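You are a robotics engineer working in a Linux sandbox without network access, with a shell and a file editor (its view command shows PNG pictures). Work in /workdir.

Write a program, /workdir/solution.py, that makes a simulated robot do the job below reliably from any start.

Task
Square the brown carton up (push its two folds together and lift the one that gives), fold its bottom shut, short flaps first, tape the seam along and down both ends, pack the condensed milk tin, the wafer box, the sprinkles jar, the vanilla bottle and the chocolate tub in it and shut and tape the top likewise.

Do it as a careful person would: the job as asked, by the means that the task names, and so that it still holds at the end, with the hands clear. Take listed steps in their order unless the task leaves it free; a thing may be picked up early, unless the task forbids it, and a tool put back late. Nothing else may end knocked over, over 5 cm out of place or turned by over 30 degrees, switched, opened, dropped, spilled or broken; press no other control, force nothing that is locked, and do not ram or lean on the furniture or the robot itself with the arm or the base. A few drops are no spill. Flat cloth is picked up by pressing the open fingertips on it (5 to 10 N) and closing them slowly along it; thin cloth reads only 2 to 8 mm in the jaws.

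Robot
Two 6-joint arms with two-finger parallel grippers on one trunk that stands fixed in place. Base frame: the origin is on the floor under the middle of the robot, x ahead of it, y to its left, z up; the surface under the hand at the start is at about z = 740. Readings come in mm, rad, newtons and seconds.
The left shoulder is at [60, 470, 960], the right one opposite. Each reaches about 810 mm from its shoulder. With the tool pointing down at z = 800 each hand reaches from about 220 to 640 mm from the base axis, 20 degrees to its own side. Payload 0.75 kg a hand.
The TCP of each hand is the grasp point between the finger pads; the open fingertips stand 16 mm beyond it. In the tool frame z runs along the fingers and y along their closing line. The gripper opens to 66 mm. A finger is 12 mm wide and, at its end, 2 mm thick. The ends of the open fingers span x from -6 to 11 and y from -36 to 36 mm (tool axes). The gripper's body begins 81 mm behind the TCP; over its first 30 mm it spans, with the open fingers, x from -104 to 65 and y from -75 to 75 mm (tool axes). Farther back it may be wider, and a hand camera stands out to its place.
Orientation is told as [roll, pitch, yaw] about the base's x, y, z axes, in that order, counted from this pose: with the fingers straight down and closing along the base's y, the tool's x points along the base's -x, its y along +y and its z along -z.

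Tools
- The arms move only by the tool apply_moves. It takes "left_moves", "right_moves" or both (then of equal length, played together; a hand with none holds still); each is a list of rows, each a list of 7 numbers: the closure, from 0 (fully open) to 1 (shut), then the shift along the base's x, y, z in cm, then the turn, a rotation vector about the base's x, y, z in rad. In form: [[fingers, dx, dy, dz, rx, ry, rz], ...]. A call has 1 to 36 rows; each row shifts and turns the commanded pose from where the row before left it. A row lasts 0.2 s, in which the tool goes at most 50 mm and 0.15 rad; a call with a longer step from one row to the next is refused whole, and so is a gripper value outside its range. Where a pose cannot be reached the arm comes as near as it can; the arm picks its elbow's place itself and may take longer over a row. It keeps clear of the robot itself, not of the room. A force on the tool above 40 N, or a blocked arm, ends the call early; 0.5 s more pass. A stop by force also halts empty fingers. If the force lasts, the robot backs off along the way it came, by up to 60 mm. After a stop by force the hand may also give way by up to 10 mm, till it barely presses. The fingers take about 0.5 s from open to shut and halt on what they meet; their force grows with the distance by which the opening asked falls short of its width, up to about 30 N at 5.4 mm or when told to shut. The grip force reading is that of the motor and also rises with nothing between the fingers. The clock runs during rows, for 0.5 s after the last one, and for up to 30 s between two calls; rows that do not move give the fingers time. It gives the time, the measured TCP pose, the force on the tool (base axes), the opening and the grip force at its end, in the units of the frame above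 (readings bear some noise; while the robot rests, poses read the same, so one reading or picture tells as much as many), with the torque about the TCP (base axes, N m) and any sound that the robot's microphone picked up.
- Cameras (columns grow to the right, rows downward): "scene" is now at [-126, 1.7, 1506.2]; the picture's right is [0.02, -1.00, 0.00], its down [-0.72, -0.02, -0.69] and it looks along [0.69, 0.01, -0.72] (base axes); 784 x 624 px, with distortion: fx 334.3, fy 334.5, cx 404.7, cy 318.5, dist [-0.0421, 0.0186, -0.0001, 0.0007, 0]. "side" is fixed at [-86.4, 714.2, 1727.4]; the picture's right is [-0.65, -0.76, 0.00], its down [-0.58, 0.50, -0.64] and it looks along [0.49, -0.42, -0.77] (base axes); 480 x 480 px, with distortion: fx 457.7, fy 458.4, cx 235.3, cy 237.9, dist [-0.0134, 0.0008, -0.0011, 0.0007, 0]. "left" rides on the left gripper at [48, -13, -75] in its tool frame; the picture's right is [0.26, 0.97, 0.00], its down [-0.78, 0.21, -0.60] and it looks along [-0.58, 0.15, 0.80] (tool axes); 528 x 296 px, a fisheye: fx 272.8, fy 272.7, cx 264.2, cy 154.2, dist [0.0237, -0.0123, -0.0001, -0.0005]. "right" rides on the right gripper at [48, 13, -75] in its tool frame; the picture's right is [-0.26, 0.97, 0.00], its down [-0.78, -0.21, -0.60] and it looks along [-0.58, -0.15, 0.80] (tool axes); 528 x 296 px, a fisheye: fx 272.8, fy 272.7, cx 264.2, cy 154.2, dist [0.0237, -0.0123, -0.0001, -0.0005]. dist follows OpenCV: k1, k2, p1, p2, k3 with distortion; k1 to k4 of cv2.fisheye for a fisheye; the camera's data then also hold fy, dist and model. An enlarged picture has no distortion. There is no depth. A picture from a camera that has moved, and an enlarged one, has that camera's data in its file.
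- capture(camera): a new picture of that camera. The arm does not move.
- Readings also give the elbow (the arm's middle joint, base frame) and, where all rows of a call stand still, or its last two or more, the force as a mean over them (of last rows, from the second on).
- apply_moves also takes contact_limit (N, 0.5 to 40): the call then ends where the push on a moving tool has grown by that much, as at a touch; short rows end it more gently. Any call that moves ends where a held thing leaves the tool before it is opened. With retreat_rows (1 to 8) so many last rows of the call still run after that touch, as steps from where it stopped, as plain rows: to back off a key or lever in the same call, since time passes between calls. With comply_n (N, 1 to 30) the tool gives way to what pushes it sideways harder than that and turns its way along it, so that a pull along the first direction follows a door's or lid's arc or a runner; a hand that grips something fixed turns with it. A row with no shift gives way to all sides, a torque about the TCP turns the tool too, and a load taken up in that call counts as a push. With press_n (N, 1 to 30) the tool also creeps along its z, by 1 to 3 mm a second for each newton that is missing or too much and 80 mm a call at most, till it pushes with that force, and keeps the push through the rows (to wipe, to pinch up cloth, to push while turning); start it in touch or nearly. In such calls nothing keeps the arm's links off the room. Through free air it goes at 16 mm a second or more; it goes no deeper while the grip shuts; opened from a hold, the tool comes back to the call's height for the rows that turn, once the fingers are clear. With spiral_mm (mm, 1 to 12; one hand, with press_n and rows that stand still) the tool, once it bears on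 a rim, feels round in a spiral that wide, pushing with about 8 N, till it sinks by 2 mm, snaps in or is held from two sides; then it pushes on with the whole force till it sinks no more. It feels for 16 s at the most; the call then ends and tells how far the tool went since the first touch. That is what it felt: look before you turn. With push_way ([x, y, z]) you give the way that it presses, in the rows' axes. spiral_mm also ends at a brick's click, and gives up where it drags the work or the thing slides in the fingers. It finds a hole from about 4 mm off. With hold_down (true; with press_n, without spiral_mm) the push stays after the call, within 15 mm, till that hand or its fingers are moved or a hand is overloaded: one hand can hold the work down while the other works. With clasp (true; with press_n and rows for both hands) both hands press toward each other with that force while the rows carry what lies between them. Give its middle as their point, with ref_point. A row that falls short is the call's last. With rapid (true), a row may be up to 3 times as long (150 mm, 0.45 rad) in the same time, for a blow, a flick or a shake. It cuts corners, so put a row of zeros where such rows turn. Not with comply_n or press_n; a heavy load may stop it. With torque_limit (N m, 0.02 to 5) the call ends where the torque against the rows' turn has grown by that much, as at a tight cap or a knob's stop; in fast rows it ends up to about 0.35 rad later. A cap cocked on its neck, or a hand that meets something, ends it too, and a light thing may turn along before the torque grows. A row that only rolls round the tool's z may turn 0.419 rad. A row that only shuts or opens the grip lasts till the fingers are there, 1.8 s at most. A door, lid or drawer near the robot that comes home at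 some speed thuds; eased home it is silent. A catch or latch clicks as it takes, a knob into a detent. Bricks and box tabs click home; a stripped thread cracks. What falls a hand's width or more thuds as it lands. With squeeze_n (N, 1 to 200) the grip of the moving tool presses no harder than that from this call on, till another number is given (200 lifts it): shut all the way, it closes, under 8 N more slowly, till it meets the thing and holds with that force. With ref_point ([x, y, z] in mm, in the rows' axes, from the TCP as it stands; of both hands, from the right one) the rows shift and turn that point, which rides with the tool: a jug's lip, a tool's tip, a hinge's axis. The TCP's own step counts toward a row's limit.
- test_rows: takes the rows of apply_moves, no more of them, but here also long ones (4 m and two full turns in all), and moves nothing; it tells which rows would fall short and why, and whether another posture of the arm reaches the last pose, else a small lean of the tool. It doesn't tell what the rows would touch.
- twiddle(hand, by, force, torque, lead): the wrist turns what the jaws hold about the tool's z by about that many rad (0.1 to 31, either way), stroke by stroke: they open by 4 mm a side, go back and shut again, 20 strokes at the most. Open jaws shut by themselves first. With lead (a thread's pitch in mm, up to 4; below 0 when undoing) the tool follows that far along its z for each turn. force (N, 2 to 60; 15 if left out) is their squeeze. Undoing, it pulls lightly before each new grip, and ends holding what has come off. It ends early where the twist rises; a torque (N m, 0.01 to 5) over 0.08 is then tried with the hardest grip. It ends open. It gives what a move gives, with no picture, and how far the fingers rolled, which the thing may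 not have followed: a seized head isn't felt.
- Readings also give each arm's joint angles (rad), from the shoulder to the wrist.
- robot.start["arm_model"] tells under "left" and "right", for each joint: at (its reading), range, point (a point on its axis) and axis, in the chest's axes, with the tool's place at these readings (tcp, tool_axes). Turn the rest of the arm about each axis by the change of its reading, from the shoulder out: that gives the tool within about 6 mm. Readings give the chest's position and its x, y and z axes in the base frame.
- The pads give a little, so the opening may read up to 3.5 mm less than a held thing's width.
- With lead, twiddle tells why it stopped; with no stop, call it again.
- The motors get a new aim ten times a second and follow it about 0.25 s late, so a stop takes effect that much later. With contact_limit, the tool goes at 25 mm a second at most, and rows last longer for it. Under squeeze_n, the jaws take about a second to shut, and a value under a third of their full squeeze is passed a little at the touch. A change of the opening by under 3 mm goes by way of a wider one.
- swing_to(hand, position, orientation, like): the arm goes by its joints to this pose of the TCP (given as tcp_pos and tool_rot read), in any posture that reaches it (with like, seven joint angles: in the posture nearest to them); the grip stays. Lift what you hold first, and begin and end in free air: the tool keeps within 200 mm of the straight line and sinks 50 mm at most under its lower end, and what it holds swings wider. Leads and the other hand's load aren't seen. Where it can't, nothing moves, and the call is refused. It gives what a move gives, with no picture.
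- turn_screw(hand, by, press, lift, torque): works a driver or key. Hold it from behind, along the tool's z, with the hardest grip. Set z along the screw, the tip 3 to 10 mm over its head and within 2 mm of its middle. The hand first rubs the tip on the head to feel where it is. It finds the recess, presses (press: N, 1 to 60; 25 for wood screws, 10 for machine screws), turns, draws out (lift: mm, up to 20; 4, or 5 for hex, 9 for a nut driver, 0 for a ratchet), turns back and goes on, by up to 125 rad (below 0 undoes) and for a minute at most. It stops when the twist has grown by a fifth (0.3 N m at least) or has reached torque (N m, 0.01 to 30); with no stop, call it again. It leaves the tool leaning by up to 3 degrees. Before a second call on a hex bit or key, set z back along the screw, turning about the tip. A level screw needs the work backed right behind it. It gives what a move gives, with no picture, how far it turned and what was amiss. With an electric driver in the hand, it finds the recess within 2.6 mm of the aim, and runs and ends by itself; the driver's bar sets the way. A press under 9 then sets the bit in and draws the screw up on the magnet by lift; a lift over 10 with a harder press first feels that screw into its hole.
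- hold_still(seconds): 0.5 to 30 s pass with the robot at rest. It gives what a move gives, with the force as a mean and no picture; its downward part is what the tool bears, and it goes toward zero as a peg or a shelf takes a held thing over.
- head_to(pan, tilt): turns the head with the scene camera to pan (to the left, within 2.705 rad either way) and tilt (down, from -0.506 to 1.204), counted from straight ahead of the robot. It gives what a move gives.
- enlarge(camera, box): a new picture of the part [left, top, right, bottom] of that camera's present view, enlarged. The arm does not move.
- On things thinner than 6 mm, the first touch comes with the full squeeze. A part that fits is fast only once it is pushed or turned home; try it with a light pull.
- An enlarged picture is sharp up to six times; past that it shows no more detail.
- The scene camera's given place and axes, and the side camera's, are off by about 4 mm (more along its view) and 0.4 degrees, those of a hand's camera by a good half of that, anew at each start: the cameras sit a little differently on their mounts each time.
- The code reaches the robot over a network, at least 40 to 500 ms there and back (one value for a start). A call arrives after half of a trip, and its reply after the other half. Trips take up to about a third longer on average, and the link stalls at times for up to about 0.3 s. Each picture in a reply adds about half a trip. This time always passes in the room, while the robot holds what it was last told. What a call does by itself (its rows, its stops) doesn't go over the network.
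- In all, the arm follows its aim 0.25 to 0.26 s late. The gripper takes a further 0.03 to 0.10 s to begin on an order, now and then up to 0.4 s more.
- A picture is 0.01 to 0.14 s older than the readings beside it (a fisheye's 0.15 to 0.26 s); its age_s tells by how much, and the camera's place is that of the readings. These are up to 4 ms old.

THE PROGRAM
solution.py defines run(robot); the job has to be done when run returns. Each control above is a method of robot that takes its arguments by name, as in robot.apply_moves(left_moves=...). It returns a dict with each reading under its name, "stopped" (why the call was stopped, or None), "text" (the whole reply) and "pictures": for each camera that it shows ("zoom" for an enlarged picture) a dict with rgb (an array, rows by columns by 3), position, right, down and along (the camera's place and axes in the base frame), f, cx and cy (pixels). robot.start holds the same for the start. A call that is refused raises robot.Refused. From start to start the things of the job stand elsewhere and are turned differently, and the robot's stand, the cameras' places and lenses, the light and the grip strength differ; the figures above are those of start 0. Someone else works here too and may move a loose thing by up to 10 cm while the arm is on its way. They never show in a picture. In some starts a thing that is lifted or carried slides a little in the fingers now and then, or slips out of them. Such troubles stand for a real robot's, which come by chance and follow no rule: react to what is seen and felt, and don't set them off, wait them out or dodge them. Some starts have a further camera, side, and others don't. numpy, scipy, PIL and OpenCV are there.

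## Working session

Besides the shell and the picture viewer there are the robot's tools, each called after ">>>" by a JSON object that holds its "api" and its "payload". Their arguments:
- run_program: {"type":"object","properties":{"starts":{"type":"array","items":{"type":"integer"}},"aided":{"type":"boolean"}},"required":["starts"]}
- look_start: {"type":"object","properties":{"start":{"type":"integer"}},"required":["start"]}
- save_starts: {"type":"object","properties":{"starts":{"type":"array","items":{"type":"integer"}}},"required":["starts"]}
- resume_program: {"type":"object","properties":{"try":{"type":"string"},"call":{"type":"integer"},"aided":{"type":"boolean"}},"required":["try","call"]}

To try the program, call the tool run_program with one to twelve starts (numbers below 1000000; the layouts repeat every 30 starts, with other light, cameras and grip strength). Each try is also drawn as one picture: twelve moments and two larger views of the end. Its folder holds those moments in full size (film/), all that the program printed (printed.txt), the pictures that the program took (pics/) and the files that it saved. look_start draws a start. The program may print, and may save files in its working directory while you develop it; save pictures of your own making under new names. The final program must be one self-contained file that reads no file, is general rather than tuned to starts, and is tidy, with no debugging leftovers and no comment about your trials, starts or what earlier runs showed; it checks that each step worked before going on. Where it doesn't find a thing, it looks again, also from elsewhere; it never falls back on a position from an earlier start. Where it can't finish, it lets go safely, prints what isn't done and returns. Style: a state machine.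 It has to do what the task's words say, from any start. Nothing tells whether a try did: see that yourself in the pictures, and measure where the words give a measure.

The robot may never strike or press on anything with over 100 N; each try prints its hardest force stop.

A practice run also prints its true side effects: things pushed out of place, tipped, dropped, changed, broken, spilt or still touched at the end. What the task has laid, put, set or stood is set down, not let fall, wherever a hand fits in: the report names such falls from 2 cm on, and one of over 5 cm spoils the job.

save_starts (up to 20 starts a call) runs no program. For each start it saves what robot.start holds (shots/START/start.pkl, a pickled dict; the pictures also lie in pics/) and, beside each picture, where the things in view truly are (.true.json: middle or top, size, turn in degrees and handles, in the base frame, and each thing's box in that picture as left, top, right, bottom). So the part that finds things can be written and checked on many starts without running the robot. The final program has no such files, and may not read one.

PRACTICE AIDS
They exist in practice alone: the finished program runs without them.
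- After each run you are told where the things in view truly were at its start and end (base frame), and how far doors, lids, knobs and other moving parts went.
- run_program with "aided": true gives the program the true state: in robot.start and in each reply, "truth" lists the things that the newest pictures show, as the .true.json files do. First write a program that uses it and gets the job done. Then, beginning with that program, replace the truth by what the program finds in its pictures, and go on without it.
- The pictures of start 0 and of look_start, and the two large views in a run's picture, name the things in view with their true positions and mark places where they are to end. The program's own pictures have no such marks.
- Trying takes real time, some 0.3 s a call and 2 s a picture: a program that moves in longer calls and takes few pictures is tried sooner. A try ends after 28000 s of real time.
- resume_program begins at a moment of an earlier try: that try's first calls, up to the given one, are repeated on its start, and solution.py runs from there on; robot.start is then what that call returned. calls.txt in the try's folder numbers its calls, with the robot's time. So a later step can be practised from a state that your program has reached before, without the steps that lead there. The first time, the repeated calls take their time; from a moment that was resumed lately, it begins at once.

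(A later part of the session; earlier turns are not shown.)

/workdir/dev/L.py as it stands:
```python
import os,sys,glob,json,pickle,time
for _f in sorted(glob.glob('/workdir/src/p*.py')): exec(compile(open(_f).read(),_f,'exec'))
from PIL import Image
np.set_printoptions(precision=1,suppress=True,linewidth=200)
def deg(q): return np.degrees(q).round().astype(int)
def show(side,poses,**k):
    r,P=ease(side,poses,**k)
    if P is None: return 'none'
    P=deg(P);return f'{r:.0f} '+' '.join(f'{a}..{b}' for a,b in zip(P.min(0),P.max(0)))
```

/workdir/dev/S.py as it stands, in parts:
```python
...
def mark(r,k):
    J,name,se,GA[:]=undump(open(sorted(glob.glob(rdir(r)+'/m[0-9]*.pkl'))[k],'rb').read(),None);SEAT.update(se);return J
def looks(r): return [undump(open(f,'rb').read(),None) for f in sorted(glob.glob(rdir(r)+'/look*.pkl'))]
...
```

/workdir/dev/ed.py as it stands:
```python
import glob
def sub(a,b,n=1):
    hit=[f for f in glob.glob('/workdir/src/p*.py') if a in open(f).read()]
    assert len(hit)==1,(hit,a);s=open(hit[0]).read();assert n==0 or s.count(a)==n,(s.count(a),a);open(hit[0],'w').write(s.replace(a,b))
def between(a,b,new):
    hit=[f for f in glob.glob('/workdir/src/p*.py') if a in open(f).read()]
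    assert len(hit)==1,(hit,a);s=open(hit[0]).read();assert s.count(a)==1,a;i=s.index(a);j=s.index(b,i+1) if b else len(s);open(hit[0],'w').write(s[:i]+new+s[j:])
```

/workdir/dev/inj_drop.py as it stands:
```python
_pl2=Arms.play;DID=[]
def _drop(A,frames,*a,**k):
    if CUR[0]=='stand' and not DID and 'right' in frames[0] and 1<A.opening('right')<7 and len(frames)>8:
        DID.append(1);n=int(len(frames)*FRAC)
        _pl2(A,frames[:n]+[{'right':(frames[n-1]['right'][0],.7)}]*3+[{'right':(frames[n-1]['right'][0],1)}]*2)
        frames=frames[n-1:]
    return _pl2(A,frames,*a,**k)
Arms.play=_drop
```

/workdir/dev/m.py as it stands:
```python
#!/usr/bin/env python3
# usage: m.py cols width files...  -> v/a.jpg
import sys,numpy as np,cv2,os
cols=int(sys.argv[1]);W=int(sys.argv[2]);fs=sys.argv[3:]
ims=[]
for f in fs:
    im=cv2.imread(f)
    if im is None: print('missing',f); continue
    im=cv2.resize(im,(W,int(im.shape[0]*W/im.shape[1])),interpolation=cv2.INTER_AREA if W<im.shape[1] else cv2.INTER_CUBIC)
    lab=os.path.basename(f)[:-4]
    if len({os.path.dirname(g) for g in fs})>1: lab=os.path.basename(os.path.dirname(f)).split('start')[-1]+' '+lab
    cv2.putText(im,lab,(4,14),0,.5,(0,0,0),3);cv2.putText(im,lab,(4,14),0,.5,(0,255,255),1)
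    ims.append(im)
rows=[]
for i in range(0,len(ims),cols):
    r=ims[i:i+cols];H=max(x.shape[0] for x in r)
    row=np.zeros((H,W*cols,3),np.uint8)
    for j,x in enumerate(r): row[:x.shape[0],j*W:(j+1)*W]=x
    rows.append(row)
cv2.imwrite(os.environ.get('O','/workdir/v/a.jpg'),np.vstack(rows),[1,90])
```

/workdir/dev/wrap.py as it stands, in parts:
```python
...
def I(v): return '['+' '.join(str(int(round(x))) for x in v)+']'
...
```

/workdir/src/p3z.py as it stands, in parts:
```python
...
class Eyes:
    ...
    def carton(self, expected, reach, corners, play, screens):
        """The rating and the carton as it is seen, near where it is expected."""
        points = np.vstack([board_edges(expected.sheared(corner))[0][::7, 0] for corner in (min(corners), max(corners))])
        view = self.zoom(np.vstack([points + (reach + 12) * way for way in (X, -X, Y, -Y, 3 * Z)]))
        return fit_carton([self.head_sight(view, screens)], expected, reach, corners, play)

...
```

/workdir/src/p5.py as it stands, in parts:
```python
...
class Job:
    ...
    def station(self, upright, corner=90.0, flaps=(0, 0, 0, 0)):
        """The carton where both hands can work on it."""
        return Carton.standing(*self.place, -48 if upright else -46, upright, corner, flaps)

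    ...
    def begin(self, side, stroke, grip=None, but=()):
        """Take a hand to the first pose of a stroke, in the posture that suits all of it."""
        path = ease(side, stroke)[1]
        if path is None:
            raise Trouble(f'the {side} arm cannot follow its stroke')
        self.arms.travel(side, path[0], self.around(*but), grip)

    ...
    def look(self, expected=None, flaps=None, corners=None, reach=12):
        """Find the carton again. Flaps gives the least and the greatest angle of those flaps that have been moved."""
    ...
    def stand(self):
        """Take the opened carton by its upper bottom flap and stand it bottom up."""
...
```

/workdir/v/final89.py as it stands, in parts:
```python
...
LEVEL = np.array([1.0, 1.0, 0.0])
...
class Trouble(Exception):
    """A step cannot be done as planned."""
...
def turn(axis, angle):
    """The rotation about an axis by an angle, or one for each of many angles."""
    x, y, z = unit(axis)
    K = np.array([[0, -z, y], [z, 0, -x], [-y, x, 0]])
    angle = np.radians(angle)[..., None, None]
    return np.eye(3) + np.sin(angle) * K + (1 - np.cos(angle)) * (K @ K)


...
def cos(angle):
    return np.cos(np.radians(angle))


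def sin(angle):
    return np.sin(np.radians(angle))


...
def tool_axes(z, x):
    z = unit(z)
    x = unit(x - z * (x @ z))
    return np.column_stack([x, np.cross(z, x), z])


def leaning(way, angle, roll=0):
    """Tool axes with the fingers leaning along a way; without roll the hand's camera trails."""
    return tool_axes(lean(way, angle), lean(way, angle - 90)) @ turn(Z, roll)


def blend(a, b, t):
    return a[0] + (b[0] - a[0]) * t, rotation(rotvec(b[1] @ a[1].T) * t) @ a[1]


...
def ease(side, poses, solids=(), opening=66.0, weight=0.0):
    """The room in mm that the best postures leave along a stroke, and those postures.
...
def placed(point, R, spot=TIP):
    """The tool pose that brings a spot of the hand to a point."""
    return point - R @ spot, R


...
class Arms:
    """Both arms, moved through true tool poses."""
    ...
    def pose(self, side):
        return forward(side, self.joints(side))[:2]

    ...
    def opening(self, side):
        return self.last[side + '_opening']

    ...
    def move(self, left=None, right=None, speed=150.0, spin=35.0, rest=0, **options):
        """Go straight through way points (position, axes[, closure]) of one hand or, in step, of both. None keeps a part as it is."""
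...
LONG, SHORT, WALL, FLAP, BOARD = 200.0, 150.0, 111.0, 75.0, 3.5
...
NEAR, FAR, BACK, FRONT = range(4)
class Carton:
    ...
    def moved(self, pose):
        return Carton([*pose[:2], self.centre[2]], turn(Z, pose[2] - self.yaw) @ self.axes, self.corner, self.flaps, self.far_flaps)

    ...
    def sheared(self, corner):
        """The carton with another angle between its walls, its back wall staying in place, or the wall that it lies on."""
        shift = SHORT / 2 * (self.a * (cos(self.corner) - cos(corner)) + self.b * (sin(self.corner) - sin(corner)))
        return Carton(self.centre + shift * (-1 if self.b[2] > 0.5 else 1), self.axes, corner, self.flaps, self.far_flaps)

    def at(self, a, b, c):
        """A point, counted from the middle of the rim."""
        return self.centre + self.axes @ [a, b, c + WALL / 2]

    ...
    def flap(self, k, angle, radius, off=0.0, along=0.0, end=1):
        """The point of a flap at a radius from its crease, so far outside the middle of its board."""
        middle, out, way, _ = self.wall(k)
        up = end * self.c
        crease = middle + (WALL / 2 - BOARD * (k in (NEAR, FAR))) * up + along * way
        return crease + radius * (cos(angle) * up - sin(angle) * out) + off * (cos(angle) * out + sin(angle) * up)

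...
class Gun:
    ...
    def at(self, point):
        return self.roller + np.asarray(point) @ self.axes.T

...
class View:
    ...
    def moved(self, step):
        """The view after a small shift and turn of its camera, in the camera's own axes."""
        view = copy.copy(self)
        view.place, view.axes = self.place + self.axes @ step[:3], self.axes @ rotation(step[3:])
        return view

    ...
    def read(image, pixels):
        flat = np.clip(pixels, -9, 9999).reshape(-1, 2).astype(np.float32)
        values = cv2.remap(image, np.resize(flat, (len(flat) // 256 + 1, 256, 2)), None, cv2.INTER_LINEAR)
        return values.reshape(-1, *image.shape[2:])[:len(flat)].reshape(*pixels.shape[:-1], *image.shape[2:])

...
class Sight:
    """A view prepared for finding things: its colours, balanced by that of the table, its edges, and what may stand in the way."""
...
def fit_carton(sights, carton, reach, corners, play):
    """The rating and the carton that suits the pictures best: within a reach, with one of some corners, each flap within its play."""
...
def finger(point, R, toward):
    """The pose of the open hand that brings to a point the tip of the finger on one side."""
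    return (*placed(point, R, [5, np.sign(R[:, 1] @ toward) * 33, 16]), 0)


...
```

```bash
cd /workdir; grep -n "^def ease" -A32 src/p*.py | cut -d- -f3- ; grep -n "^def placed" -A5 src/p*.py;  cat > /tmp/r.py <<'E'
exec(open('/workdir/dev/S.py').read())
print(sorted(round(mark(f'88_{s}',2).place[1]) for s in range(132,144)))
J=mark('88_133',6)
def grip(box,depth,tilt,swivel,along,h=0): return placed(box.flap(BACK,0,FLAP-depth,along=along)+h*Z,turn(box.a,tilt)@leaning(-box.a,swivel))
for y in (-170,-129,-115):
    J.place=381-y/8,y;t=J.station(False);t=t.moved(t.pose+[-14,3,0])
    print(y,'lift',[(sw,ti,max([h for h in range(0,80,5) if ease('right',[grip(t,45,ti,sw,-5,h),grip(t,45,2,sw,-5)])[1] is not None],default=-1)) for sw in (4,12,20) for ti in (2,5,10)])
    for tilts,al in (((0,0,0,0),-5),((14,10,6,2),-5),((24,18,12,8),-5),((24,18,12,8),40)):
        ok=[]
        for dx,dy in ((0,0),(15,15),(30,35),(50,50),(70,70),(0,70),(70,0),(-50,-50)):
            b=t.moved(t.pose+[dx,dy,0])
            ok.append(max(ease('right',[grip(b,d,ti,sw,al) for d,ti in zip((-30,-10,20,45),tilts)]+[grip(b,45,tilts[2],sw,al,20),grip(t,45,5,sw,al,15),grip(t,45,2,sw,al)])[0] for sw in (12,16,8,20,4)))
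        print('  ',tilts,al,np.array(ok))
E
python3 /tmp/r.py
```

```text
src/p1.py:114:def ease(side, poses, solids=(), opening=66.0, weight=0.0):
    """The room in mm that the best postures leave along a stroke, and those postures.

    A radian of joint travel counts as 100 mm, and a N m that the shoulder has to spare under a weight as 20 mm."""
    best = -np.inf, None
    for q in postures(side, *poses[0][:2]):
        path = trace(side, poses, q)
        if path is not None:
            room = min(100 * margin(path).min(), 100 * (np.abs(path[:, 4]).min() - 0.12),
                       body(side, path, opening).clearance(TRUNK + list(solids)).min())
            if weight:
                room = min(room, 6 + 20 * (SHOULDER_TORQUE - torques(side, path[-1], [(TIP, -weight * Z)])[1]))
            if room > best[0]:
                best = room, path
            if room > 10:
                break
    return best


def easiest(side, strokes):
    """The first of some strokes that leaves an arm room enough, or else the one that leaves the most."""
    return max(strokes, key=lambda stroke: min(ease(side, stroke)[0], 10))


def glide(a, b, n):
    """n postures from a to b. The forearm and the hand roll only while the wrist is bent."""
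    path = np.linspace(a, b, n)
    pace = np.clip((np.abs(path[1:, 4] + path[:-1, 4]) / 2 - 0.15) / 0.35, 0.01, 1)
    path[1:, 3::2] = a[3::2] + np.outer(np.cumsum(pace) / pace.sum(), (b - a)[3::2])
    return path


def lens(side, pose):
src/p1.py:150:def placed(point, R, spot=TIP):
src/p1.py-151-    """The tool pose that brings a spot of the hand to a point."""
src/p1.py-152-    return point - R @ spot, R
src/p1.py-153-
src/p1.py-154-
src/p1.py-155-class Arm:
[-170, -170, -170, -170, -170, -170, -170, -170, -170, -135, -131, -124]
-170 lift [(4, 2, 75), (4, 5, 75), (4, 10, 75), (12, 2, 75), (12, 5, 75), (12, 10, 75), (20, 2, 75), (20, 5, 75), (20, 10, 75)]
   (0, 0, 0, 0) -5 [-0.7 -inf -inf -inf -inf -inf -inf 44.6]
   (14, 10, 6, 2) -5 [ 44.6  26.  -31.1  -inf  -inf -25.7  -inf  44.6]
   (24, 18, 12, 8) -5 [ 44.6  44.6  24.7 -46.6  -inf  24.2  15.4  44.6]
   (24, 18, 12, 8) 40 [ 41.8  41.8  21.5 -86.8  -inf  21.9   5.7  41.8]
-129 lift [(4, 2, 55), (4, 5, 75), (4, 10, 75), (12, 2, 60), (12, 5, 75), (12, 10, 75), (20, 2, 65), (20, 5, 75), (20, 10, 75)]
   (0, 0, 0, 0) -5 [-inf -inf -inf -inf -inf -inf -inf 24.9]
   (14, 10, 6, 2) -5 [ 24.9 -13.2  -inf  -inf  -inf  -inf  -inf  24.9]
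   (24, 18, 12, 8) -5 [ 24.9  24.9 -33.1  -inf  -inf -46.2  -inf  24.9]
   (24, 18, 12, 8) 40 [ 21.7  21.7 -49.9  -inf  -inf -60.3  -inf  21.7]
-115 lift [(4, 2, 40), (4, 5, 65), (4, 10, 75), (12, 2, 45), (12, 5, 65), (12, 10, 75), (20, 2, 50), (20, 5, 70), (20, 10, 75)]
   (0, 0, 0, 0) -5 [-inf -inf -inf -inf -inf -inf -inf 16.5]
   (14, 10, 6, 2) -5 [16.5 -inf -inf -inf -inf -inf -inf 16.5]
   (24, 18, 12, 8) -5 [16.5 16.5 -inf -inf -inf -inf -inf 16.5]
   (24, 18, 12, 8) 40 [12.4 12.4 -inf -inf -inf -inf -inf 12.4]
```

```bash
cd /workdir; cat > /tmp/e.py <<'E'
exec(open('/workdir/dev/ed.py').read())
between('def standing_stroke(','def finger(','''def pinching_stroke(carton, k, swivel):
    """For the right hand the way down over a long flap of a standing carton."""
    return [placed(carton.flap(k, carton.flaps[k], FLAP - depth, along=-5), turn(carton.a, tilt) @ leaning(-carton.a, swivel))
            for depth, tilt in ((-30, 24), (-10, 18), (20, 12), (45, 6))]


def standing_stroke(tube, target, k, swivel):
    """For the right hand the way to pinch a long flap of an opened carton, carry it upright and set it down."""
    def onto(depth, pitch, height):
        R = tool_axes(-tube.c * cos(pitch) - Z * sin(pitch), tube.a) @ turn(Y, -swivel)
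        return placed(tube.flap(k, 0, FLAP - depth, height, -5), R)

    down = [placed(target.flap(k, 0, FLAP - 45, along=-5) + height * Z, turn(target.a, tilt) @ leaning(-target.a, swivel))
            for height, tilt in ((35, 10), (15, 5), (0, 2))]
    if tube.c[2] > 0.5:
        pinch = pinching_stroke(tube, k, swivel)
        return pinch + [(p + height * Z, R) for (p, R), height in ((pinch[-1], 15), (pinch[-1], 25), (down[1], 10))] + down[1:]
    pinch = [onto(-4, 48, 60), onto(3, 48, 0), onto(27, 36, -6), onto(45, 20, 0)]
    (p, R), half = pinch[-1], blend(pinch[-1], down[0], 0.4)
    return pinch + [(p + [20, 0, 130], turn(tube.a, 10) @ R), (half[0] * LEVEL + 1010 * Z, half[1])] + down


''')
between('    def stand(self):','    def fold_first_flap','''    def stand(self):
        """Stand the opened carton bottom up, holding it by its back flap. If that is out of reach, draw it in by its front flap first."""
        arms, tube = self.arms, self.carton
        target = self.station(False)
        target = target.moved(target.pose + [-14, 3, 0]).sheared(tube.corner)
        holds = itertools.product([BACK, FRONT] if tube.c[2] > 0.5 else [BACK], (12, 16, 8, 20, 4))
        hold = max(holds, key=lambda hold: min(ease('right', standing_stroke(tube, target, *hold))[0], 10))
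        stroke = standing_stroke(tube, target, *hold)
        self.begin('left', [placed(target.sheared(90).at(-270, 60, 120), leaning(target.a, 55))], 0)
        self.begin('right', stroke, 0)
        arms.move(right=stroke[1:4], speed=80)
        arms.move(right=(stroke[3][0] + 10 * Z * (tube.c[2] < 0.5), None, 1), rest=2)
        if not 1 < arms.opening('right') < 7:
            raise Trouble('the hand missed the flap')
        arms.move(right=stroke[4:7], rest=2)
        arms.move(right=stroke[7:], speed=40)
        if arms.opening('right') < 1:
            raise Trouble('the carton has slipped from the hand')
        hang = arms.pose('right')[0][2] - stroke[-1][0][2]
        has_slid = hang > 11
        if has_slid:
            arms.move(right=[(p + hang * Z, R) for p, R in stroke[-2:]], speed=40)
        self.look(target, corners=tube.corner + np.array([-1, 1, 3]), reach=16)
        if hold[0] == BACK and not has_slid:
            return self.fold_first_flap
        arms.move(right=(None, None, 0), rest=2)
        arms.move(right=pinching_stroke(target, *hold)[1::-1], speed=80)
        self.look(reach=32)
        return self.stand

''')
E
python3 /tmp/e.py; cat > /tmp/r.py <<'E'
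exec(open('/workdir/dev/S.py').read())
J=mark('88_133',6)
for y in (-170,-129,-115):
    J.place=381-y/8,y;t=J.station(False);t=t.moved(t.pose+[-14,3,0]).sheared(35)
    for k in (BACK,FRONT):
        print(y,k,np.array([max(ease('right',standing_stroke(t.moved(t.pose+d),t,k,sw))[0] for sw in (12,16,8,20,4)) for d in ((0,0,0),(8,8,0),(15,15,0),(30,35,0),(50,50,0),(70,70,0),(0,70,0),(70,0,0),(-50,-50,0),(30,30,-25),(30,30,25))]))
E
python3 /tmp/r.py; dev/mk "SNAP=('stand','recover','fold_first_flap')@STOP=('fold_short_flaps',)@VERB=('stand','recover')@FRAC=.8@inj_drop.py" 88_133 6
```

```text
-170 2 [ 44.6  39.1  30.6   1.9  -inf  -inf   2.6 -61.5  44.6  44.2  -inf]
-170 3 [89.3 89.6 89.7 76.6 62.1 42.3 70.9 75.6 88.  74.  81.8]
-129 2 [24.9 17.7  4.9 -inf -inf -inf -inf -inf 24.9 24.9 -inf]
-129 3 [83.6 79.6 74.2 59.  41.8 14.9 50.4 60.2 83.3 55.1 66.3]
-115 2 [ 16.5   8.1 -35.6  -inf  -inf  -inf  -inf  -inf  16.5  16.5  -inf]
-115 3 [78.  73.9 68.2 52.  33.2  0.7 42.  54.  78.  47.4 59.5]
088_start133 m06_stand_182.5.pkl ['99', '182.5', 's']
```

>>> {"api": "resume_program", "payload": {"try": "088_start133", "call": 100, "aided": true}}

```text
start 133: the program ran to its end; ended at 248 s after 32 calls; force stops 0; side effects: none; picture: runs/093_start133/film.png
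truly, at the start (base frame, mm): brown carton middle [475.0, -46.0, 742.0], turned -77.0 degrees; condensed milk tin middle [343.0, 208.0, 773.0], turned 87.0 degrees; brown carton inside top [426.0, -57.0, 818.0], turned -77.0 degrees; wafer box middle [644.0, 111.0, 780.0], turned -169.0 degrees; sprinkles jar middle [451.0, 177.0, 777.0], turned -43.0 degrees; vanilla bottle middle [360.0, 104.0, 781.0], turned -21.0 degrees; chocolate tub middle [547.0, 205.0, 767.0], turned -168.0 degrees; brown carton left bottom flap middle [381.0, -41.0, 748.0], turned to 0.0 degrees (shut 90.0, open 0.0); brown carton front bottom flap middle [383.0, -67.0, 742.0], turned to 0.0 degrees (shut 90.0, open 0.0); brown carton back bottom flap middle [416.0, -213.0, 751.0], turned to 0.0 degrees (shut 90.0, open 0.0); brown carton left wall middle [469.0, -21.0, 748.0], turned to 2.0 degrees (shut 90.0, open 0.0); brown carton back wall middle [508.0, -192.0, 751.0], turned to 178.0 degrees (shut 90.0, open 0.0); avocado wedge middle [332.0, 306.0, 756.0], turned -84.0 degrees; coil spring middle [423.0, 276.0, 762.0], turned -90.0 degrees; brown carton left top flap middle [557.0, -2.0, 748.0], turned to 0.0 degrees (shut 90.0, open 0.0); brown carton front top flap middle [566.0, -25.0, 742.0], turned to 0.0 degrees (shut 90.0, open 0.0)
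truly, at the end (base frame, mm): brown carton middle [335.0, -185.0, 871.0], turned -46.0 degrees; condensed milk tin middle [343.0, 208.0, 773.0], turned 87.0 degrees; brown carton inside top [390.0, -131.0, 921.0], turned -46.0 degrees; wafer box middle [644.0, 111.0, 780.0], turned -169.0 degrees; sprinkles jar middle [451.0, 177.0, 777.0], turned -43.0 degrees; vanilla bottle middle [265.0, 117.0, 781.0], turned -24.0 degrees; chocolate tub middle [547.0, 205.0, 767.0], turned -168.0 degrees; brown carton right bottom flap middle [440.0, -179.0, 933.0], turned to 74.4 degrees (shut 90.0, open 0.0); brown carton front bottom flap middle [335.0, -185.0, 965.0], turned to -1.2 degrees (shut 90.0, open 0.0); brown carton back bottom flap middle [451.0, -82.0, 965.0], turned to -1.4 degrees (shut 90.0, open 0.0); brown carton left bottom flap middle [341.0, -82.0, 949.0], turned to 47.8 degrees (shut 90.0, open 0.0); brown carton right wall middle [464.0, -207.0, 871.0], turned to 87.0 degrees (shut 90.0, open 0.0); brown carton back wall middle [451.0, -83.0, 871.0], turned to 93.0 degrees (shut 90.0, open 0.0); brown carton left wall middle [322.0, -61.0, 871.0], turned to 87.0 degrees (shut 90.0, open 0.0); brown carton right top flap middle [464.0, -207.0, 782.0], turned to 0.2 degrees (shut 90.0, open 0.0); brown carton front top flap middle [335.0, -184.0, 778.0], turned to 0.6 degrees (shut 90.0, open 0.0)
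truly, parts that move: brown carton left bottom flap turns from 90 (shut) to 0 (open) degrees: 0 at the start, 0 to 94.6 on the way, 47.8 at the end; brown carton front bottom flap turns from 90 (shut) to 0 (open) degrees: 0 at the start, -3.8 to 0.1 on the way, -1.2 at the end; brown carton back bottom flap turns from 90 (shut) to 0 (open) degrees: 0 at the start, -9.4 to 4.2 on the way, -1.4 at the end; brown carton left wall turns from 90 (shut) to 0 (open) degrees: 2 at the start, 2 to 88.3 on the way, 87 at the end; brown carton back wall turns from 90 (shut) to 0 (open) degrees: 178 at the start, 91.7 to 178 on the way, 93 at the end; brown carton left top flap turns from 90 (shut) to 0 (open) degrees: 0 at the start, -1.4 to 0 on the way, -1.3 at the end; brown carton front top flap turns from 90 (shut) to 0 (open) degrees: 0 at the start, 0 to 0.6 on the way, 0.6 at the end; brown carton right bottom flap turns from 90 (shut) to 0 (open) degrees: -0 at the start, -2.3 to 74.4 on the way, 74.4 at the end
```

```bash
cd /workdir; R=$(ls -d runs/* | tail -1); echo $R; cat $R/printed.txt | cut -c1-200; cut -c1-130 $R/log.txt;  dev/mk "SNAP=('stand','recover','fold_first_flap')@STOP=('fold_short_flaps',)@VERB=('stand','recover')@FRAC=.6@inj_drop.py" 88_133 6
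```

```text
runs/093_start133
   look0 0.26 [-1 0 0 2] [2 6 1 0] 
   look1 0.30 [2 2 0 2] [2 1 4 0] 
0 stand t210 C[371 -63 871] y-46 th36 f[1 -1 1 0]
   look2 0.28 [-3 0 1 -1] [2 -1 -3 0] 
1 stand t220 C[362 -64 873] y-46 th37 f[1 -2 1 0]
2 fold_first_flap t236 C[387 -131 871] y-43 th83 f[48 -1 2 -4]
3 fold_second_flap t248 C[393 -134 871] y-46 th87 f[48 74 -1 -1]
                                                                                                                                                                                                        
187 stand l:e[-1 -2 1] o66 C[444 -101 789] y-91 th36 f[0 0 0 0]
190 stand r:e[0 1 -1] o66 C[444 -101 788] y-91 th36 f[1 0 0 0]
193 stand r:e[0 -1 -1] o66 C[444 -101 788] y-91 th36 f[1 0 0 0]
194 stand r:e[1 0 0] o3 C[443 -99 794] y-92 th31 f[1 0 -9 0] t6
199 stand r:e[1 1 -2] o3 C[413 -47 877] y-62 th36 f[1 0 -5 0] t52
202 stand r:e[1 0 0] o2 C[382 -44 878] y-46 th32 f[1 0 -3 0] t78
203 stand r:e[8 -3 22] o2 C[386 -44 871] y-45 th18 f[1 -2 4 0] t90
206 stand r:e[3 -1 3] o2 C[370 -66 873] y-46 th36 f[1 -1 2 0] t91
208 stand r:e[2 0 1] o66 C[371 -63 871] y-46 th36 f[1 -1 1 0]
210 stand r:e[1 0 0] o66 C[371 -63 871] y-46 th36 f[1 -1 1 0]
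212 stand l:e[-2 -1 1] o66 C[371 -63 871] y-46 th36 f[1 -1 1 0]
213 stand r:e[0 1 -1] o66 C[371 -63 871] y-46 th36 f[1 -1 1 0]
215 stand r:e[0 -1 -1] o66 C[371 -63 871] y-46 th36 f[1 -1 1 0]
217 stand r:e[0 0 -1] o3 C[373 -62 872] y-46 th36 f[1 -2 4 0]
219 stand r:e[0 -1 -2] o2 C[366 -63 892] y-46 th39 f[1 -2 -1 0] t6
220 stand r:e[0 0 0] o2 C[362 -64 873] y-46 th37 f[1 -2 1 0]
223 fold_first_flap l:e[-1 -1 -1] o66 C[362 -64 873] y-46 th37 f[1 -2 1 0]
229 fold_first_flap l:e[4 -2 11] o66 C[382 -130 872] y-45 th87 f[95 -1 1 -2]
232 fold_first_flap l:e[-2 -1 -2] o66 C[382 -129 872] y-44 th88 f[49 -1 2 -2]
235 fold_first_flap r:e[0 1 -1] o33 C[387 -131 871] y-43 th83 f[48 -1 2 -4]
236 fold_first_flap r:e[0 0 2] o33 C[387 -131 871] y-43 th83 f[48 -1 2 -4]
240 fold_second_flap r:e[0 0 4] o66 C[387 -131 871] y-43 th83 f[48 -1 2 -4]
246 fold_second_flap r:e[0 0 1] o66 C[393 -134 871] y-46 th87 f[48 74 -1 -1]
248 fold_second_flap l:e[-1 1 1] o66 C[393 -134 871] y-46 th87 f[48 74 -1 -1]
088_start133 m06_stand_182.5.pkl ['99', '182.5', 's']
```

>>> {"api": "resume_program", "payload": {"try": "088_start133", "call": 100, "aided": true}}

```text
start 133: the program ran to its end; ended at 248 s after 32 calls; force stops 0; side effects: none; picture: runs/094_start133/film.png
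truly, at the start (base frame, mm): brown carton middle [475.0, -46.0, 742.0], turned -77.0 degrees; condensed milk tin middle [343.0, 208.0, 773.0], turned 87.0 degrees; brown carton inside top [426.0, -57.0, 818.0], turned -77.0 degrees; wafer box middle [644.0, 111.0, 780.0], turned -169.0 degrees; sprinkles jar middle [451.0, 177.0, 777.0], turned -43.0 degrees; vanilla bottle middle [360.0, 104.0, 781.0], turned -21.0 degrees; chocolate tub middle [547.0, 205.0, 767.0], turned -168.0 degrees; brown carton left bottom flap middle [381.0, -41.0, 748.0], turned to 0.0 degrees (shut 90.0, open 0.0); brown carton front bottom flap middle [383.0, -67.0, 742.0], turned to 0.0 degrees (shut 90.0, open 0.0); brown carton back bottom flap middle [416.0, -213.0, 751.0], turned to 0.0 degrees (shut 90.0, open 0.0); brown carton left wall middle [469.0, -21.0, 748.0], turned to 2.0 degrees (shut 90.0, open 0.0); brown carton back wall middle [508.0, -192.0, 751.0], turned to 178.0 degrees (shut 90.0, open 0.0); avocado wedge middle [332.0, 306.0, 756.0], turned -84.0 degrees; coil spring middle [423.0, 276.0, 762.0], turned -90.0 degrees; brown carton left top flap middle [557.0, -2.0, 748.0], turned to 0.0 degrees (shut 90.0, open 0.0); brown carton front top flap middle [566.0, -25.0, 742.0], turned to 0.0 degrees (shut 90.0, open 0.0)
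truly, at the end (base frame, mm): brown carton middle [331.0, -171.0, 871.0], turned -50.0 degrees; condensed milk tin middle [343.0, 208.0, 773.0], turned 87.0 degrees; brown carton inside top [390.0, -122.0, 921.0], turned -50.0 degrees; wafer box middle [644.0, 111.0, 780.0], turned -169.0 degrees; sprinkles jar middle [451.0, 177.0, 777.0], turned -43.0 degrees; vanilla bottle middle [262.0, 116.0, 781.0], turned -27.0 degrees; chocolate tub middle [547.0, 205.0, 767.0], turned -168.0 degrees; brown carton right bottom flap middle [443.0, -181.0, 946.0], turned to 52.8 degrees (shut 90.0, open 0.0); brown carton front bottom flap middle [330.0, -172.0, 965.0], turned to -1.3 degrees (shut 90.0, open 0.0); brown carton back bottom flap middle [461.0, -84.0, 965.0], turned to -4.6 degrees (shut 90.0, open 0.0); brown carton left bottom flap middle [341.0, -67.0, 955.0], turned to 32.4 degrees (shut 90.0, open 0.0); brown carton right wall middle [460.0, -206.0, 871.0], turned to 83.7 degrees (shut 90.0, open 0.0); brown carton back wall middle [458.0, -86.0, 871.0], turned to 96.3 degrees (shut 90.0, open 0.0); brown carton left wall middle [329.0, -50.0, 871.0], turned to 83.7 degrees (shut 90.0, open 0.0); brown carton right top flap middle [460.0, -206.0, 782.0], turned to 0.1 degrees (shut 90.0, open 0.0); brown carton front top flap middle [331.0, -171.0, 778.0], turned to 0.1 degrees (shut 90.0, open 0.0)
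truly, parts that move: brown carton left bottom flap turns from 90 (shut) to 0 (open) degrees: 0 at the start, 0 to 65.6 on the way, 32.4 at the end; brown carton front bottom flap turns from 90 (shut) to 0 (open) degrees: 0 at the start, -5 to 0.1 on the way, -1.3 at the end; brown carton back bottom flap turns from 90 (shut) to 0 (open) degrees: 0 at the start, -9.6 to 3.7 on the way, -4.6 at the end; brown carton left wall turns from 90 (shut) to 0 (open) degrees: 2 at the start, 2 to 85.3 on the way, 83.7 at the end; brown carton back wall turns from 90 (shut) to 0 (open) degrees: 178 at the start, 94.7 to 178 on the way, 96.3 at the end; brown carton left top flap turns from 90 (shut) to 0 (open) degrees: 0 at the start, -1.2 to 0 on the way, -1.2 at the end; brown carton front top flap turns from 90 (shut) to 0 (open) degrees: 0 at the start, -0.2 to 0.1 on the way, 0.1 at the end; brown carton right bottom flap turns from 90 (shut) to 0 (open) degrees: -0 at the start, -1.7 to 52.8 on the way, 52.8 at the end
```

```bash
cd /workdir; R=$(ls -d runs/* | tail -1); echo $R; cat $R/printed.txt | cut -c1-200; cut -c1-130 $R/log.txt | head -30
```

```text
runs/094_start133
   look0 0.21 [-1 11 0 8] [7 -4 -1 0] !
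   look1 0.22 [3 12 0 7] [7 -4 6 0] !
0 stand t210 C[377 -50 871] y-53 th30 f[0 -2 1 0]
   look2 0.20 [-6 11 1 5] [7 -4 7 0] !
1 stand t220 C[374 -65 873] y-46 th32 f[0 -2 1 0]
   look3 0.34 [0 1 0 0] [18 -1 1 -1] !
2 fold_first_flap t236 C[386 -131 871] y-45 th80 f[39 -1 2 -5]
3 fold_second_flap t247 C[395 -128 871] y-50 th84 f[32 53 -5 -1]
                                                                                                                                                                                                        
187 stand l:e[0 -2 -1] o66 C[444 -101 789] y-91 th36 f[0 0 0 0]
190 stand r:e[0 1 -1] o66 C[444 -101 788] y-91 th36 f[1 0 0 0]
192 stand r:e[0 -1 -1] o66 C[444 -101 788] y-91 th36 f[1 0 0 0]
194 stand r:e[0 1 1] o3 C[444 -99 793] y-92 th33 f[1 0 -10 0] t5
198 stand r:e[0 0 0] o2 C[431 -94 885] y-82 th46 f[1 -1 -2 0] t36
201 stand r:e[2 0 1] o4 C[414 -20 885] y-51 th15 f[1 -1 -9 0] t65
203 stand r:e[4 -2 13] o3 C[394 -19 870] y-48 th6 f[0 -1 -6 0] t81
205 stand r:e[3 -1 2] o2 C[369 -52 872] y-46 th28 f[0 -1 1 0] t90
208 stand r:e[2 0 -1] o66 C[375 -49 872] y-51 th29 f[0 -2 1 0]
210 stand r:e[1 1 1] o66 C[377 -50 871] y-53 th30 f[0 -2 1 0]
212 stand l:e[-1 -1 -1] o66 C[377 -50 871] y-53 th30 f[0 -2 1 0]
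213 stand r:e[1 1 1] o66 C[377 -50 871] y-53 th30 f[0 -2 1 0]
215 stand r:e[0 0 -1] o66 C[377 -50 871] y-53 th30 f[0 -2 1 0]
216 stand r:e[0 1 -1] o3 C[386 -45 872] y-53 th32 f[0 -2 4 0]
218 stand r:e[0 -2 -1] o2 C[376 -64 893] y-46 th33 f[0 -2 -1 0] t6
220 stand r:e[1 0 2] o2 C[374 -65 873] y-46 th32 f[0 -2 1 0]
223 fold_first_flap l:e[0 -1 -1] o66 C[374 -65 873] y-46 th32 f[0 -2 1 0]
229 fold_first_flap l:e[2 -6 29] o66 C[389 -136 871] y-46 th85 f[66 -2 2 -5]
232 fold_first_flap l:e[0 0 0] o66 C[385 -131 871] y-45 th81 f[39 -1 2 -4]
235 fold_first_flap r:e[2 -2 -1] o32 C[385 -131 871] y-45 th80 f[39 -1 2 -5]
236 fold_first_flap r:e[0 0 1] o32 C[386 -131 871] y-45 th80 f[39 -1 2 -5]
240 fold_second_flap r:e[1 0 3] o66 C[386 -131 871] y-45 th80 f[38 -1 2 -5]
245 fold_second_flap r:e[-1 0 0] o66 C[395 -128 871] y-50 th84 f[32 53 -5 -1]
247 fold_second_flap l:e[-2 0 0] o66 C[395 -128 871] y-50 th84 f[32 53 -5 -1]
```

```bash
cd /workdir; cat > /tmp/e.py <<'E'
exec(open('/workdir/dev/ed.py').read())
sub('''        self.look(reach=32)
        return self.stand
''','''        self.look(corners=range(24, 43, 2), reach=32)
        return self.stand
''')
E
python3 /tmp/e.py; cat > /tmp/r.py <<'E'
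exec(open('/workdir/dev/S.py').read())
for r in ('93','94'):
    V,e,reach,cn,play,t,t0,name=looks(r)[1];S=[Sight(*v) for v in V]
    r,c=fit_carton(S,e,reach,range(24,43,2),play);print(f'{r:.2f} {I(np.r_[c.pose-t.pose,c.corner-t.corner])}')
E
python3 /tmp/r.py; cat > dev/inj_drop2.py <<'E'
_pl2=Arms.play;DID=[]
def _drop(A,frames,*a,**k):
    if CUR[0]=='stand' and not DID and 'right' in frames[0] and 1<A.opening('right')<7 and len(frames)>8:
        DID.append(1);n=int(len(frames)*FRAC)
        frames=frames[:n]+[{'right':(f['right'][0],.8)} for f in frames[n:]]+frames[-1:]
    return _pl2(A,frames,*a,**k)
Arms.play=_drop
E
dev/mk "SNAP=('stand','recover','fold_first_flap')@STOP=('fold_short_flaps',)@VERB=('stand','recover')@FRAC=.5@inj_drop2.py" 88_133 6
```

```text
0.33 [0 -5 1 -5]
0.33 [0 2 0 0]
088_start133 m06_stand_182.5.pkl ['99', '182.5', 's']
```

>>> {"api": "resume_program", "payload": {"try": "088_start133", "call": 100, "aided": true}}

```text
start 133: the program ran to its end; ended at 273 s after 40 calls; force stops 0; side effects: none; picture: runs/095_start133/film.png
truly, at the start (base frame, mm): brown carton middle [475.0, -46.0, 742.0], turned -77.0 degrees; condensed milk tin middle [343.0, 208.0, 773.0], turned 87.0 degrees; brown carton inside top [426.0, -57.0, 818.0], turned -77.0 degrees; wafer box middle [644.0, 111.0, 780.0], turned -169.0 degrees; sprinkles jar middle [451.0, 177.0, 777.0], turned -43.0 degrees; vanilla bottle middle [360.0, 104.0, 781.0], turned -21.0 degrees; chocolate tub middle [547.0, 205.0, 767.0], turned -168.0 degrees; brown carton left bottom flap middle [381.0, -41.0, 748.0], turned to 0.0 degrees (shut 90.0, open 0.0); brown carton front bottom flap middle [383.0, -67.0, 742.0], turned to 0.0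 degrees (shut 90.0, open 0.0); brown carton back bottom flap middle [416.0, -213.0, 751.0], turned to 0.0 degrees (shut 90.0, open 0.0); brown carton left wall middle [469.0, -21.0, 748.0], turned to 2.0 degrees (shut 90.0, open 0.0); brown carton back wall middle [508.0, -192.0, 751.0], turned to 178.0 degrees (shut 90.0, open 0.0); avocado wedge middle [332.0, 306.0, 756.0], turned -84.0 degrees; coil spring middle [423.0, 276.0, 762.0], turned -90.0 degrees; brown carton left top flap middle [557.0, -2.0, 748.0], turned to 0.0 degrees (shut 90.0, open 0.0); brown carton front top flap middle [566.0, -25.0, 742.0], turned to 0.0 degrees (shut 90.0, open 0.0)
truly, at the end (base frame, mm): brown carton middle [336.0, -184.0, 871.0], turned -46.0 degrees; condensed milk tin middle [343.0, 208.0, 773.0], turned 87.0 degrees; brown carton inside top [391.0, -130.0, 921.0], turned -46.0 degrees; wafer box middle [644.0, 111.0, 780.0], turned -169.0 degrees; sprinkles jar middle [451.0, 177.0, 777.0], turned -43.0 degrees; vanilla bottle middle [265.0, 117.0, 781.0], turned -24.0 degrees; chocolate tub middle [547.0, 205.0, 767.0], turned -168.0 degrees; brown carton right bottom flap middle [441.0, -179.0, 934.0], turned to 74.2 degrees (shut 90.0, open 0.0); brown carton front bottom flap middle [336.0, -184.0, 965.0], turned to -1.1 degrees (shut 90.0, open 0.0); brown carton back bottom flap middle [453.0, -82.0, 965.0], turned to -1.4 degrees (shut 90.0, open 0.0); brown carton left bottom flap middle [342.0, -81.0, 949.0], turned to 47.4 degrees (shut 90.0, open 0.0); brown carton right wall middle [465.0, -206.0, 871.0], turned to 87.0 degrees (shut 90.0, open 0.0); brown carton back wall middle [452.0, -82.0, 871.0], turned to 93.0 degrees (shut 90.0, open 0.0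); brown carton left wall middle [323.0, -60.0, 871.0], turned to 87.0 degrees (shut 90.0, open 0.0); brown carton right top flap middle [465.0, -206.0, 782.0], turned to 0.3 degrees (shut 90.0, open 0.0); brown carton front top flap middle [337.0, -184.0, 778.0], turned to 0.4 degrees (shut 90.0, open 0.0)
truly, parts that move: brown carton left bottom flap turns from 90 (shut) to 0 (open) degrees: 0 at the start, -0.9 to 94.6 on the way, 47.4 at the end; brown carton front bottom flap turns from 90 (shut) to 0 (open) degrees: 0 at the start, -3.8 to 1.2 on the way, -1.1 at the end; brown carton back bottom flap turns from 90 (shut) to 0 (open) degrees: 0 at the start, -9.9 to 2.6 on the way, -1.4 at the end; brown carton left wall turns from 90 (shut) to 0 (open) degrees: 2 at the start, 2 to 88.3 on the way, 87 at the end; brown carton back wall turns from 90 (shut) to 0 (open) degrees: 178 at the start, 91.7 to 178 on the way, 93 at the end; brown carton left top flap turns from 90 (shut) to 0 (open) degrees: 0 at the start, -0.3 to 0 on the way, -0.3 at the end; brown carton front top flap turns from 90 (shut) to 0 (open) degrees: 0 at the start, 0 to 0.8 on the way, 0.4 at the end; brown carton right bottom flap turns from 90 (shut) to 0 (open) degrees: -0 at the start, -0.4 to 74.2 on the way, 74.2 at the end
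```

```bash
cd /workdir; R=$(ls -d runs/* | tail -1); echo $R; cat $R/printed.txt | cut -c1-200; cut -c1-130 $R/log.txt | head -24; python3 dev/m.py 3 420 $(ls $R/a0*.jpg | head -6)
```

```text
runs/095_start133
   TROUBLE stand the carton has slipped from the hand
0 stand t202 C[434 -77 786] y-78 th35 f[-1 0 -1 0]
   look0 0.33 [-2 -1 0 0] [0 0 0 0] 
   look1 0.36 [0 1 -1 0] [0 0 0 0] 
   look2 0.17 [-31 20 -2 0] [0 0 0 0] !
   look3 0.36 [-1 1 0 0] [0 0 0 0] 
1 recover t216 C[434 -78 786] y-78 th35 f[0 0 0 0]
   look4 0.34 [3 0 0 0] [1 5 0 -1] 
2 stand t245 C[363 -62 871] y-47 th36 f[-1 0 3 1]
3 fold_first_flap t261 C[388 -131 871] y-43 th83 f[48 0 1 -4]
4 fold_second_flap t272 C[394 -133 871] y-46 th87 f[47 74 -1 -1]
                                                                                                                                                                                                        
187 stand l:e[-1 -3 0] o66 C[444 -101 789] y-91 th36 f[0 0 0 0]
190 stand r:e[0 0 -2] o66 C[444 -101 788] y-91 th36 f[1 0 0 0]
193 stand r:e[-1 -1 -1] o66 C[444 -101 788] y-91 th36 f[1 0 0 0]
194 stand r:e[0 0 -1] o3 C[444 -99 793] y-92 th33 f[1 0 -10 0] t5
200 stand r:e[0 0 0] o0 C[434 -77 786] y-78 th35 f[-1 0 -1 0]
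202 stand r:e[2 -1 -1] o0 C[434 -77 786] y-78 th35 f[-1 0 -1 0]
206 recover r:e[0 0 -1] o0 C[434 -77 786] y-78 th35 f[-1 0 -1 0]
210 recover l:e[1 0 0] o66 C[434 -77 786] y-78 th35 f[-1 0 -1 0]
214 recover r:e[1 0 0] o0 C[429 -79 785] y-86 th38 f[0 0 0 0] t6
230 stand l:e[0 -1 0] o66 C[433 -77 787] y-78 th35 f[-1 0 0 1]
235 stand r:e[0 0 0] o66 C[434 -77 786] y-78 th35 f[-1 0 -1 1]
237 stand r:e[-1 0 -1] o66 C[434 -77 786] y-78 th35 f[-1 0 -1 1]
239 stand r:e[1 1 1] o3 C[432 -74 791] y-79 th30 f[-1 0 -9 1] t6
243 stand r:e[1 0 -2] o2 C[376 -58 890] y-46 th41 f[-1 0 -2 1] t78
245 stand r:e[2 0 4] o2 C[363 -62 871] y-47 th36 f[-1 0 3 1] t91
248 fold_first_flap l:e[-1 -1 -2] o66 C[363 -64 871] y-47 th38 f[-1 0 2 1]
255 fold_first_flap l:e[2 -3 11] o66 C[383 -128 871] y-45 th87 f[95 0 2 -1]
257 fold_first_flap l:e[-2 1 -2] o66 C[384 -129 871] y-45 th88 f[49 0 2 -2]
260 fold_first_flap r:e[3 -1 2] o33 C[388 -131 871] y-43 th83 f[48 0 1 -4]
261 fold_first_flap r:e[-1 1 2] o33 C[388 -131 871] y-43 th83 f[48 0 1 -4]
265 fold_second_flap r:e[1 -1 4] o66 C[389 -132 871] y-43 th83 f[48 0 1 -4]
270 fold_second_flap r:e[0 0 0] o66 C[394 -133 871] y-46 th87 f[47 74 -1 -1]
272 fold_second_flap l:e[-3 0 1] o66 C[394 -133 871] y-46 th87 f[47 74 -1 -1]
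```

View /workdir/v/a.jpg

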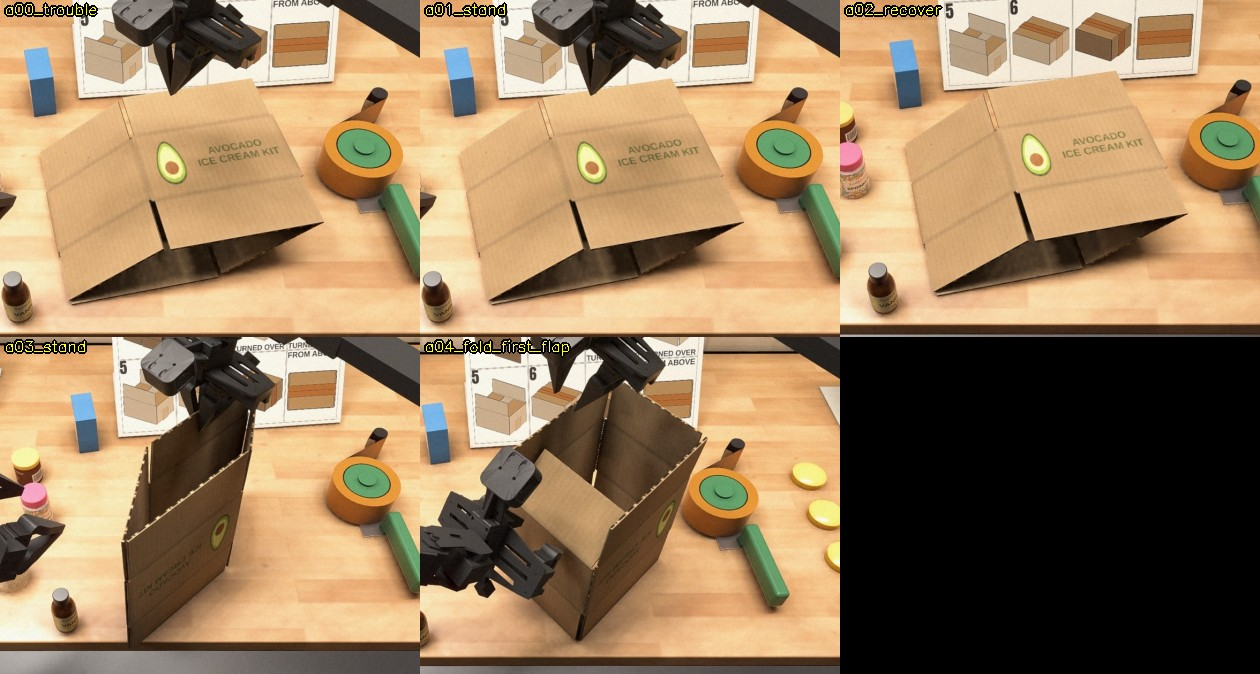

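```bash
cd /workdir; cat > dev/inj_drop3.py <<'E'
_pl2=Arms.play;DID=[]
def _drop(A,frames,*a,**k):
    if CUR[0]=='stand' and not DID and 'right' in frames[0] and 1<A.opening('right')<7 and len(frames)>8:
        DID.append(1);n=int(len(frames)*FRAC)
        _pl2(A,frames[:n]+[{'right':(frames[n-1]['right'][0],.7)}]*3+[{'right':(frames[n-1]['right'][0],1)}]*2)
        return _pl2(A,frames[n-1:],*a,**k)
    _pl2(A,frames,*a,**k)
    if len(DID)==1: DID.append(2);raise Trouble('forced')
Arms.play=_drop
E
dev/mk "SNAP=('stand','recover','fold_first_flap')@STOP=('fold_short_flaps',)@VERB=('stand','recover')@FRAC=.8@inj_drop3.py" 88_133 6
```

```text
088_start133 m06_stand_182.5.pkl ['99', '182.5', 's']
```

>>> {"api": "resume_program", "payload": {"try": "088_start133", "call": 100, "aided": true}}

```text
start 133: the program ran to its end; ended at 287 s after 54 calls; force stops 0; side effects: none; picture: runs/096_start133/film.png
truly, at the start (base frame, mm): brown carton middle [475.0, -46.0, 742.0], turned -77.0 degrees; condensed milk tin middle [343.0, 208.0, 773.0], turned 87.0 degrees; brown carton inside top [426.0, -57.0, 818.0], turned -77.0 degrees; wafer box middle [644.0, 111.0, 780.0], turned -169.0 degrees; sprinkles jar middle [451.0, 177.0, 777.0], turned -43.0 degrees; vanilla bottle middle [360.0, 104.0, 781.0], turned -21.0 degrees; chocolate tub middle [547.0, 205.0, 767.0], turned -168.0 degrees; brown carton left bottom flap middle [381.0, -41.0, 748.0], turned to 0.0 degrees (shut 90.0, open 0.0); brown carton front bottom flap middle [383.0, -67.0, 742.0], turned to 0.0 degrees (shut 90.0, open 0.0); brown carton back bottom flap middle [416.0, -213.0, 751.0], turned to 0.0 degrees (shut 90.0, open 0.0); brown carton left wall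 middle [469.0, -21.0, 748.0], turned to 2.0 degrees (shut 90.0, open 0.0); brown carton back wall middle [508.0, -192.0, 751.0], turned to 178.0 degrees (shut 90.0, open 0.0); avocado wedge middle [332.0, 306.0, 756.0], turned -84.0 degrees; coil spring middle [423.0, 276.0, 762.0], turned -90.0 degrees; brown carton left top flap middle [557.0, -2.0, 748.0], turned to 0.0 degrees (shut 90.0, open 0.0); brown carton front top flap middle [566.0, -25.0, 742.0], turned to 0.0 degrees (shut 90.0, open 0.0)
truly, at the end (base frame, mm): brown carton middle [334.0, -185.0, 871.0], turned -45.0 degrees; condensed milk tin middle [343.0, 208.0, 773.0], turned 87.0 degrees; brown carton inside top [388.0, -131.0, 921.0], turned -45.0 degrees; wafer box middle [644.0, 111.0, 780.0], turned -169.0 degrees; sprinkles jar middle [451.0, 177.0, 777.0], turned -43.0 degrees; vanilla bottle middle [265.0, 117.0, 781.0], turned -24.0 degrees; chocolate tub middle [547.0, 205.0, 767.0], turned -168.0 degrees; brown carton right bottom flap middle [439.0, -179.0, 935.0], turned to 72.5 degrees (shut 90.0, open 0.0); brown carton front bottom flap middle [334.0, -186.0, 965.0], turned to -1.4 degrees (shut 90.0, open 0.0); brown carton back bottom flap middle [449.0, -82.0, 965.0], turned to -1.4 degrees (shut 90.0, open 0.0); brown carton left bottom flap middle [338.0, -83.0, 949.0], turned to 47.8 degrees (shut 90.0, open 0.0); brown carton right wall middle [463.0, -206.0, 871.0], turned to 86.9 degrees (shut 90.0, open 0.0); brown carton back wall middle [448.0, -82.0, 871.0], turned to 93.1 degrees (shut 90.0, open 0.0); brown carton left wall middle [319.0, -62.0, 871.0], turned to 86.9 degrees (shut 90.0, open 0.0); brown carton right top flap middle [463.0, -206.0, 782.0],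 turned to 0.3 degrees (shut 90.0, open 0.0); brown carton front top flap middle [335.0, -185.0, 778.0], turned to 0.7 degrees (shut 90.0, open 0.0)
truly, parts that move: brown carton left bottom flap turns from 90 (shut) to 0 (open) degrees: 0 at the start, 0 to 93.9 on the way, 47.8 at the end; brown carton front bottom flap turns from 90 (shut) to 0 (open) degrees: 0 at the start, -3.5 to 0.1 on the way, -1.4 at the end; brown carton back bottom flap turns from 90 (shut) to 0 (open) degrees: 0 at the start, -9.7 to 3.9 on the way, -1.4 at the end; brown carton left wall turns from 90 (shut) to 0 (open) degrees: 2 at the start, 2 to 88.4 on the way, 86.9 at the end; brown carton back wall turns from 90 (shut) to 0 (open) degrees: 178 at the start, 91.7 to 178 on the way, 93.1 at the end; brown carton left top flap turns from 90 (shut) to 0 (open) degrees: 0 at the start, -1.3 to 0 on the way, -1.2 at the end; brown carton front top flap turns from 90 (shut) to 0 (open) degrees: 0 at the start, 0 to 1.5 on the way, 0.7 at the end; brown carton right bottom flap turns from 90 (shut) to 0 (open) degrees: -0 at the start, -2.4 to 72.5 on the way, 72.5 at the end
```

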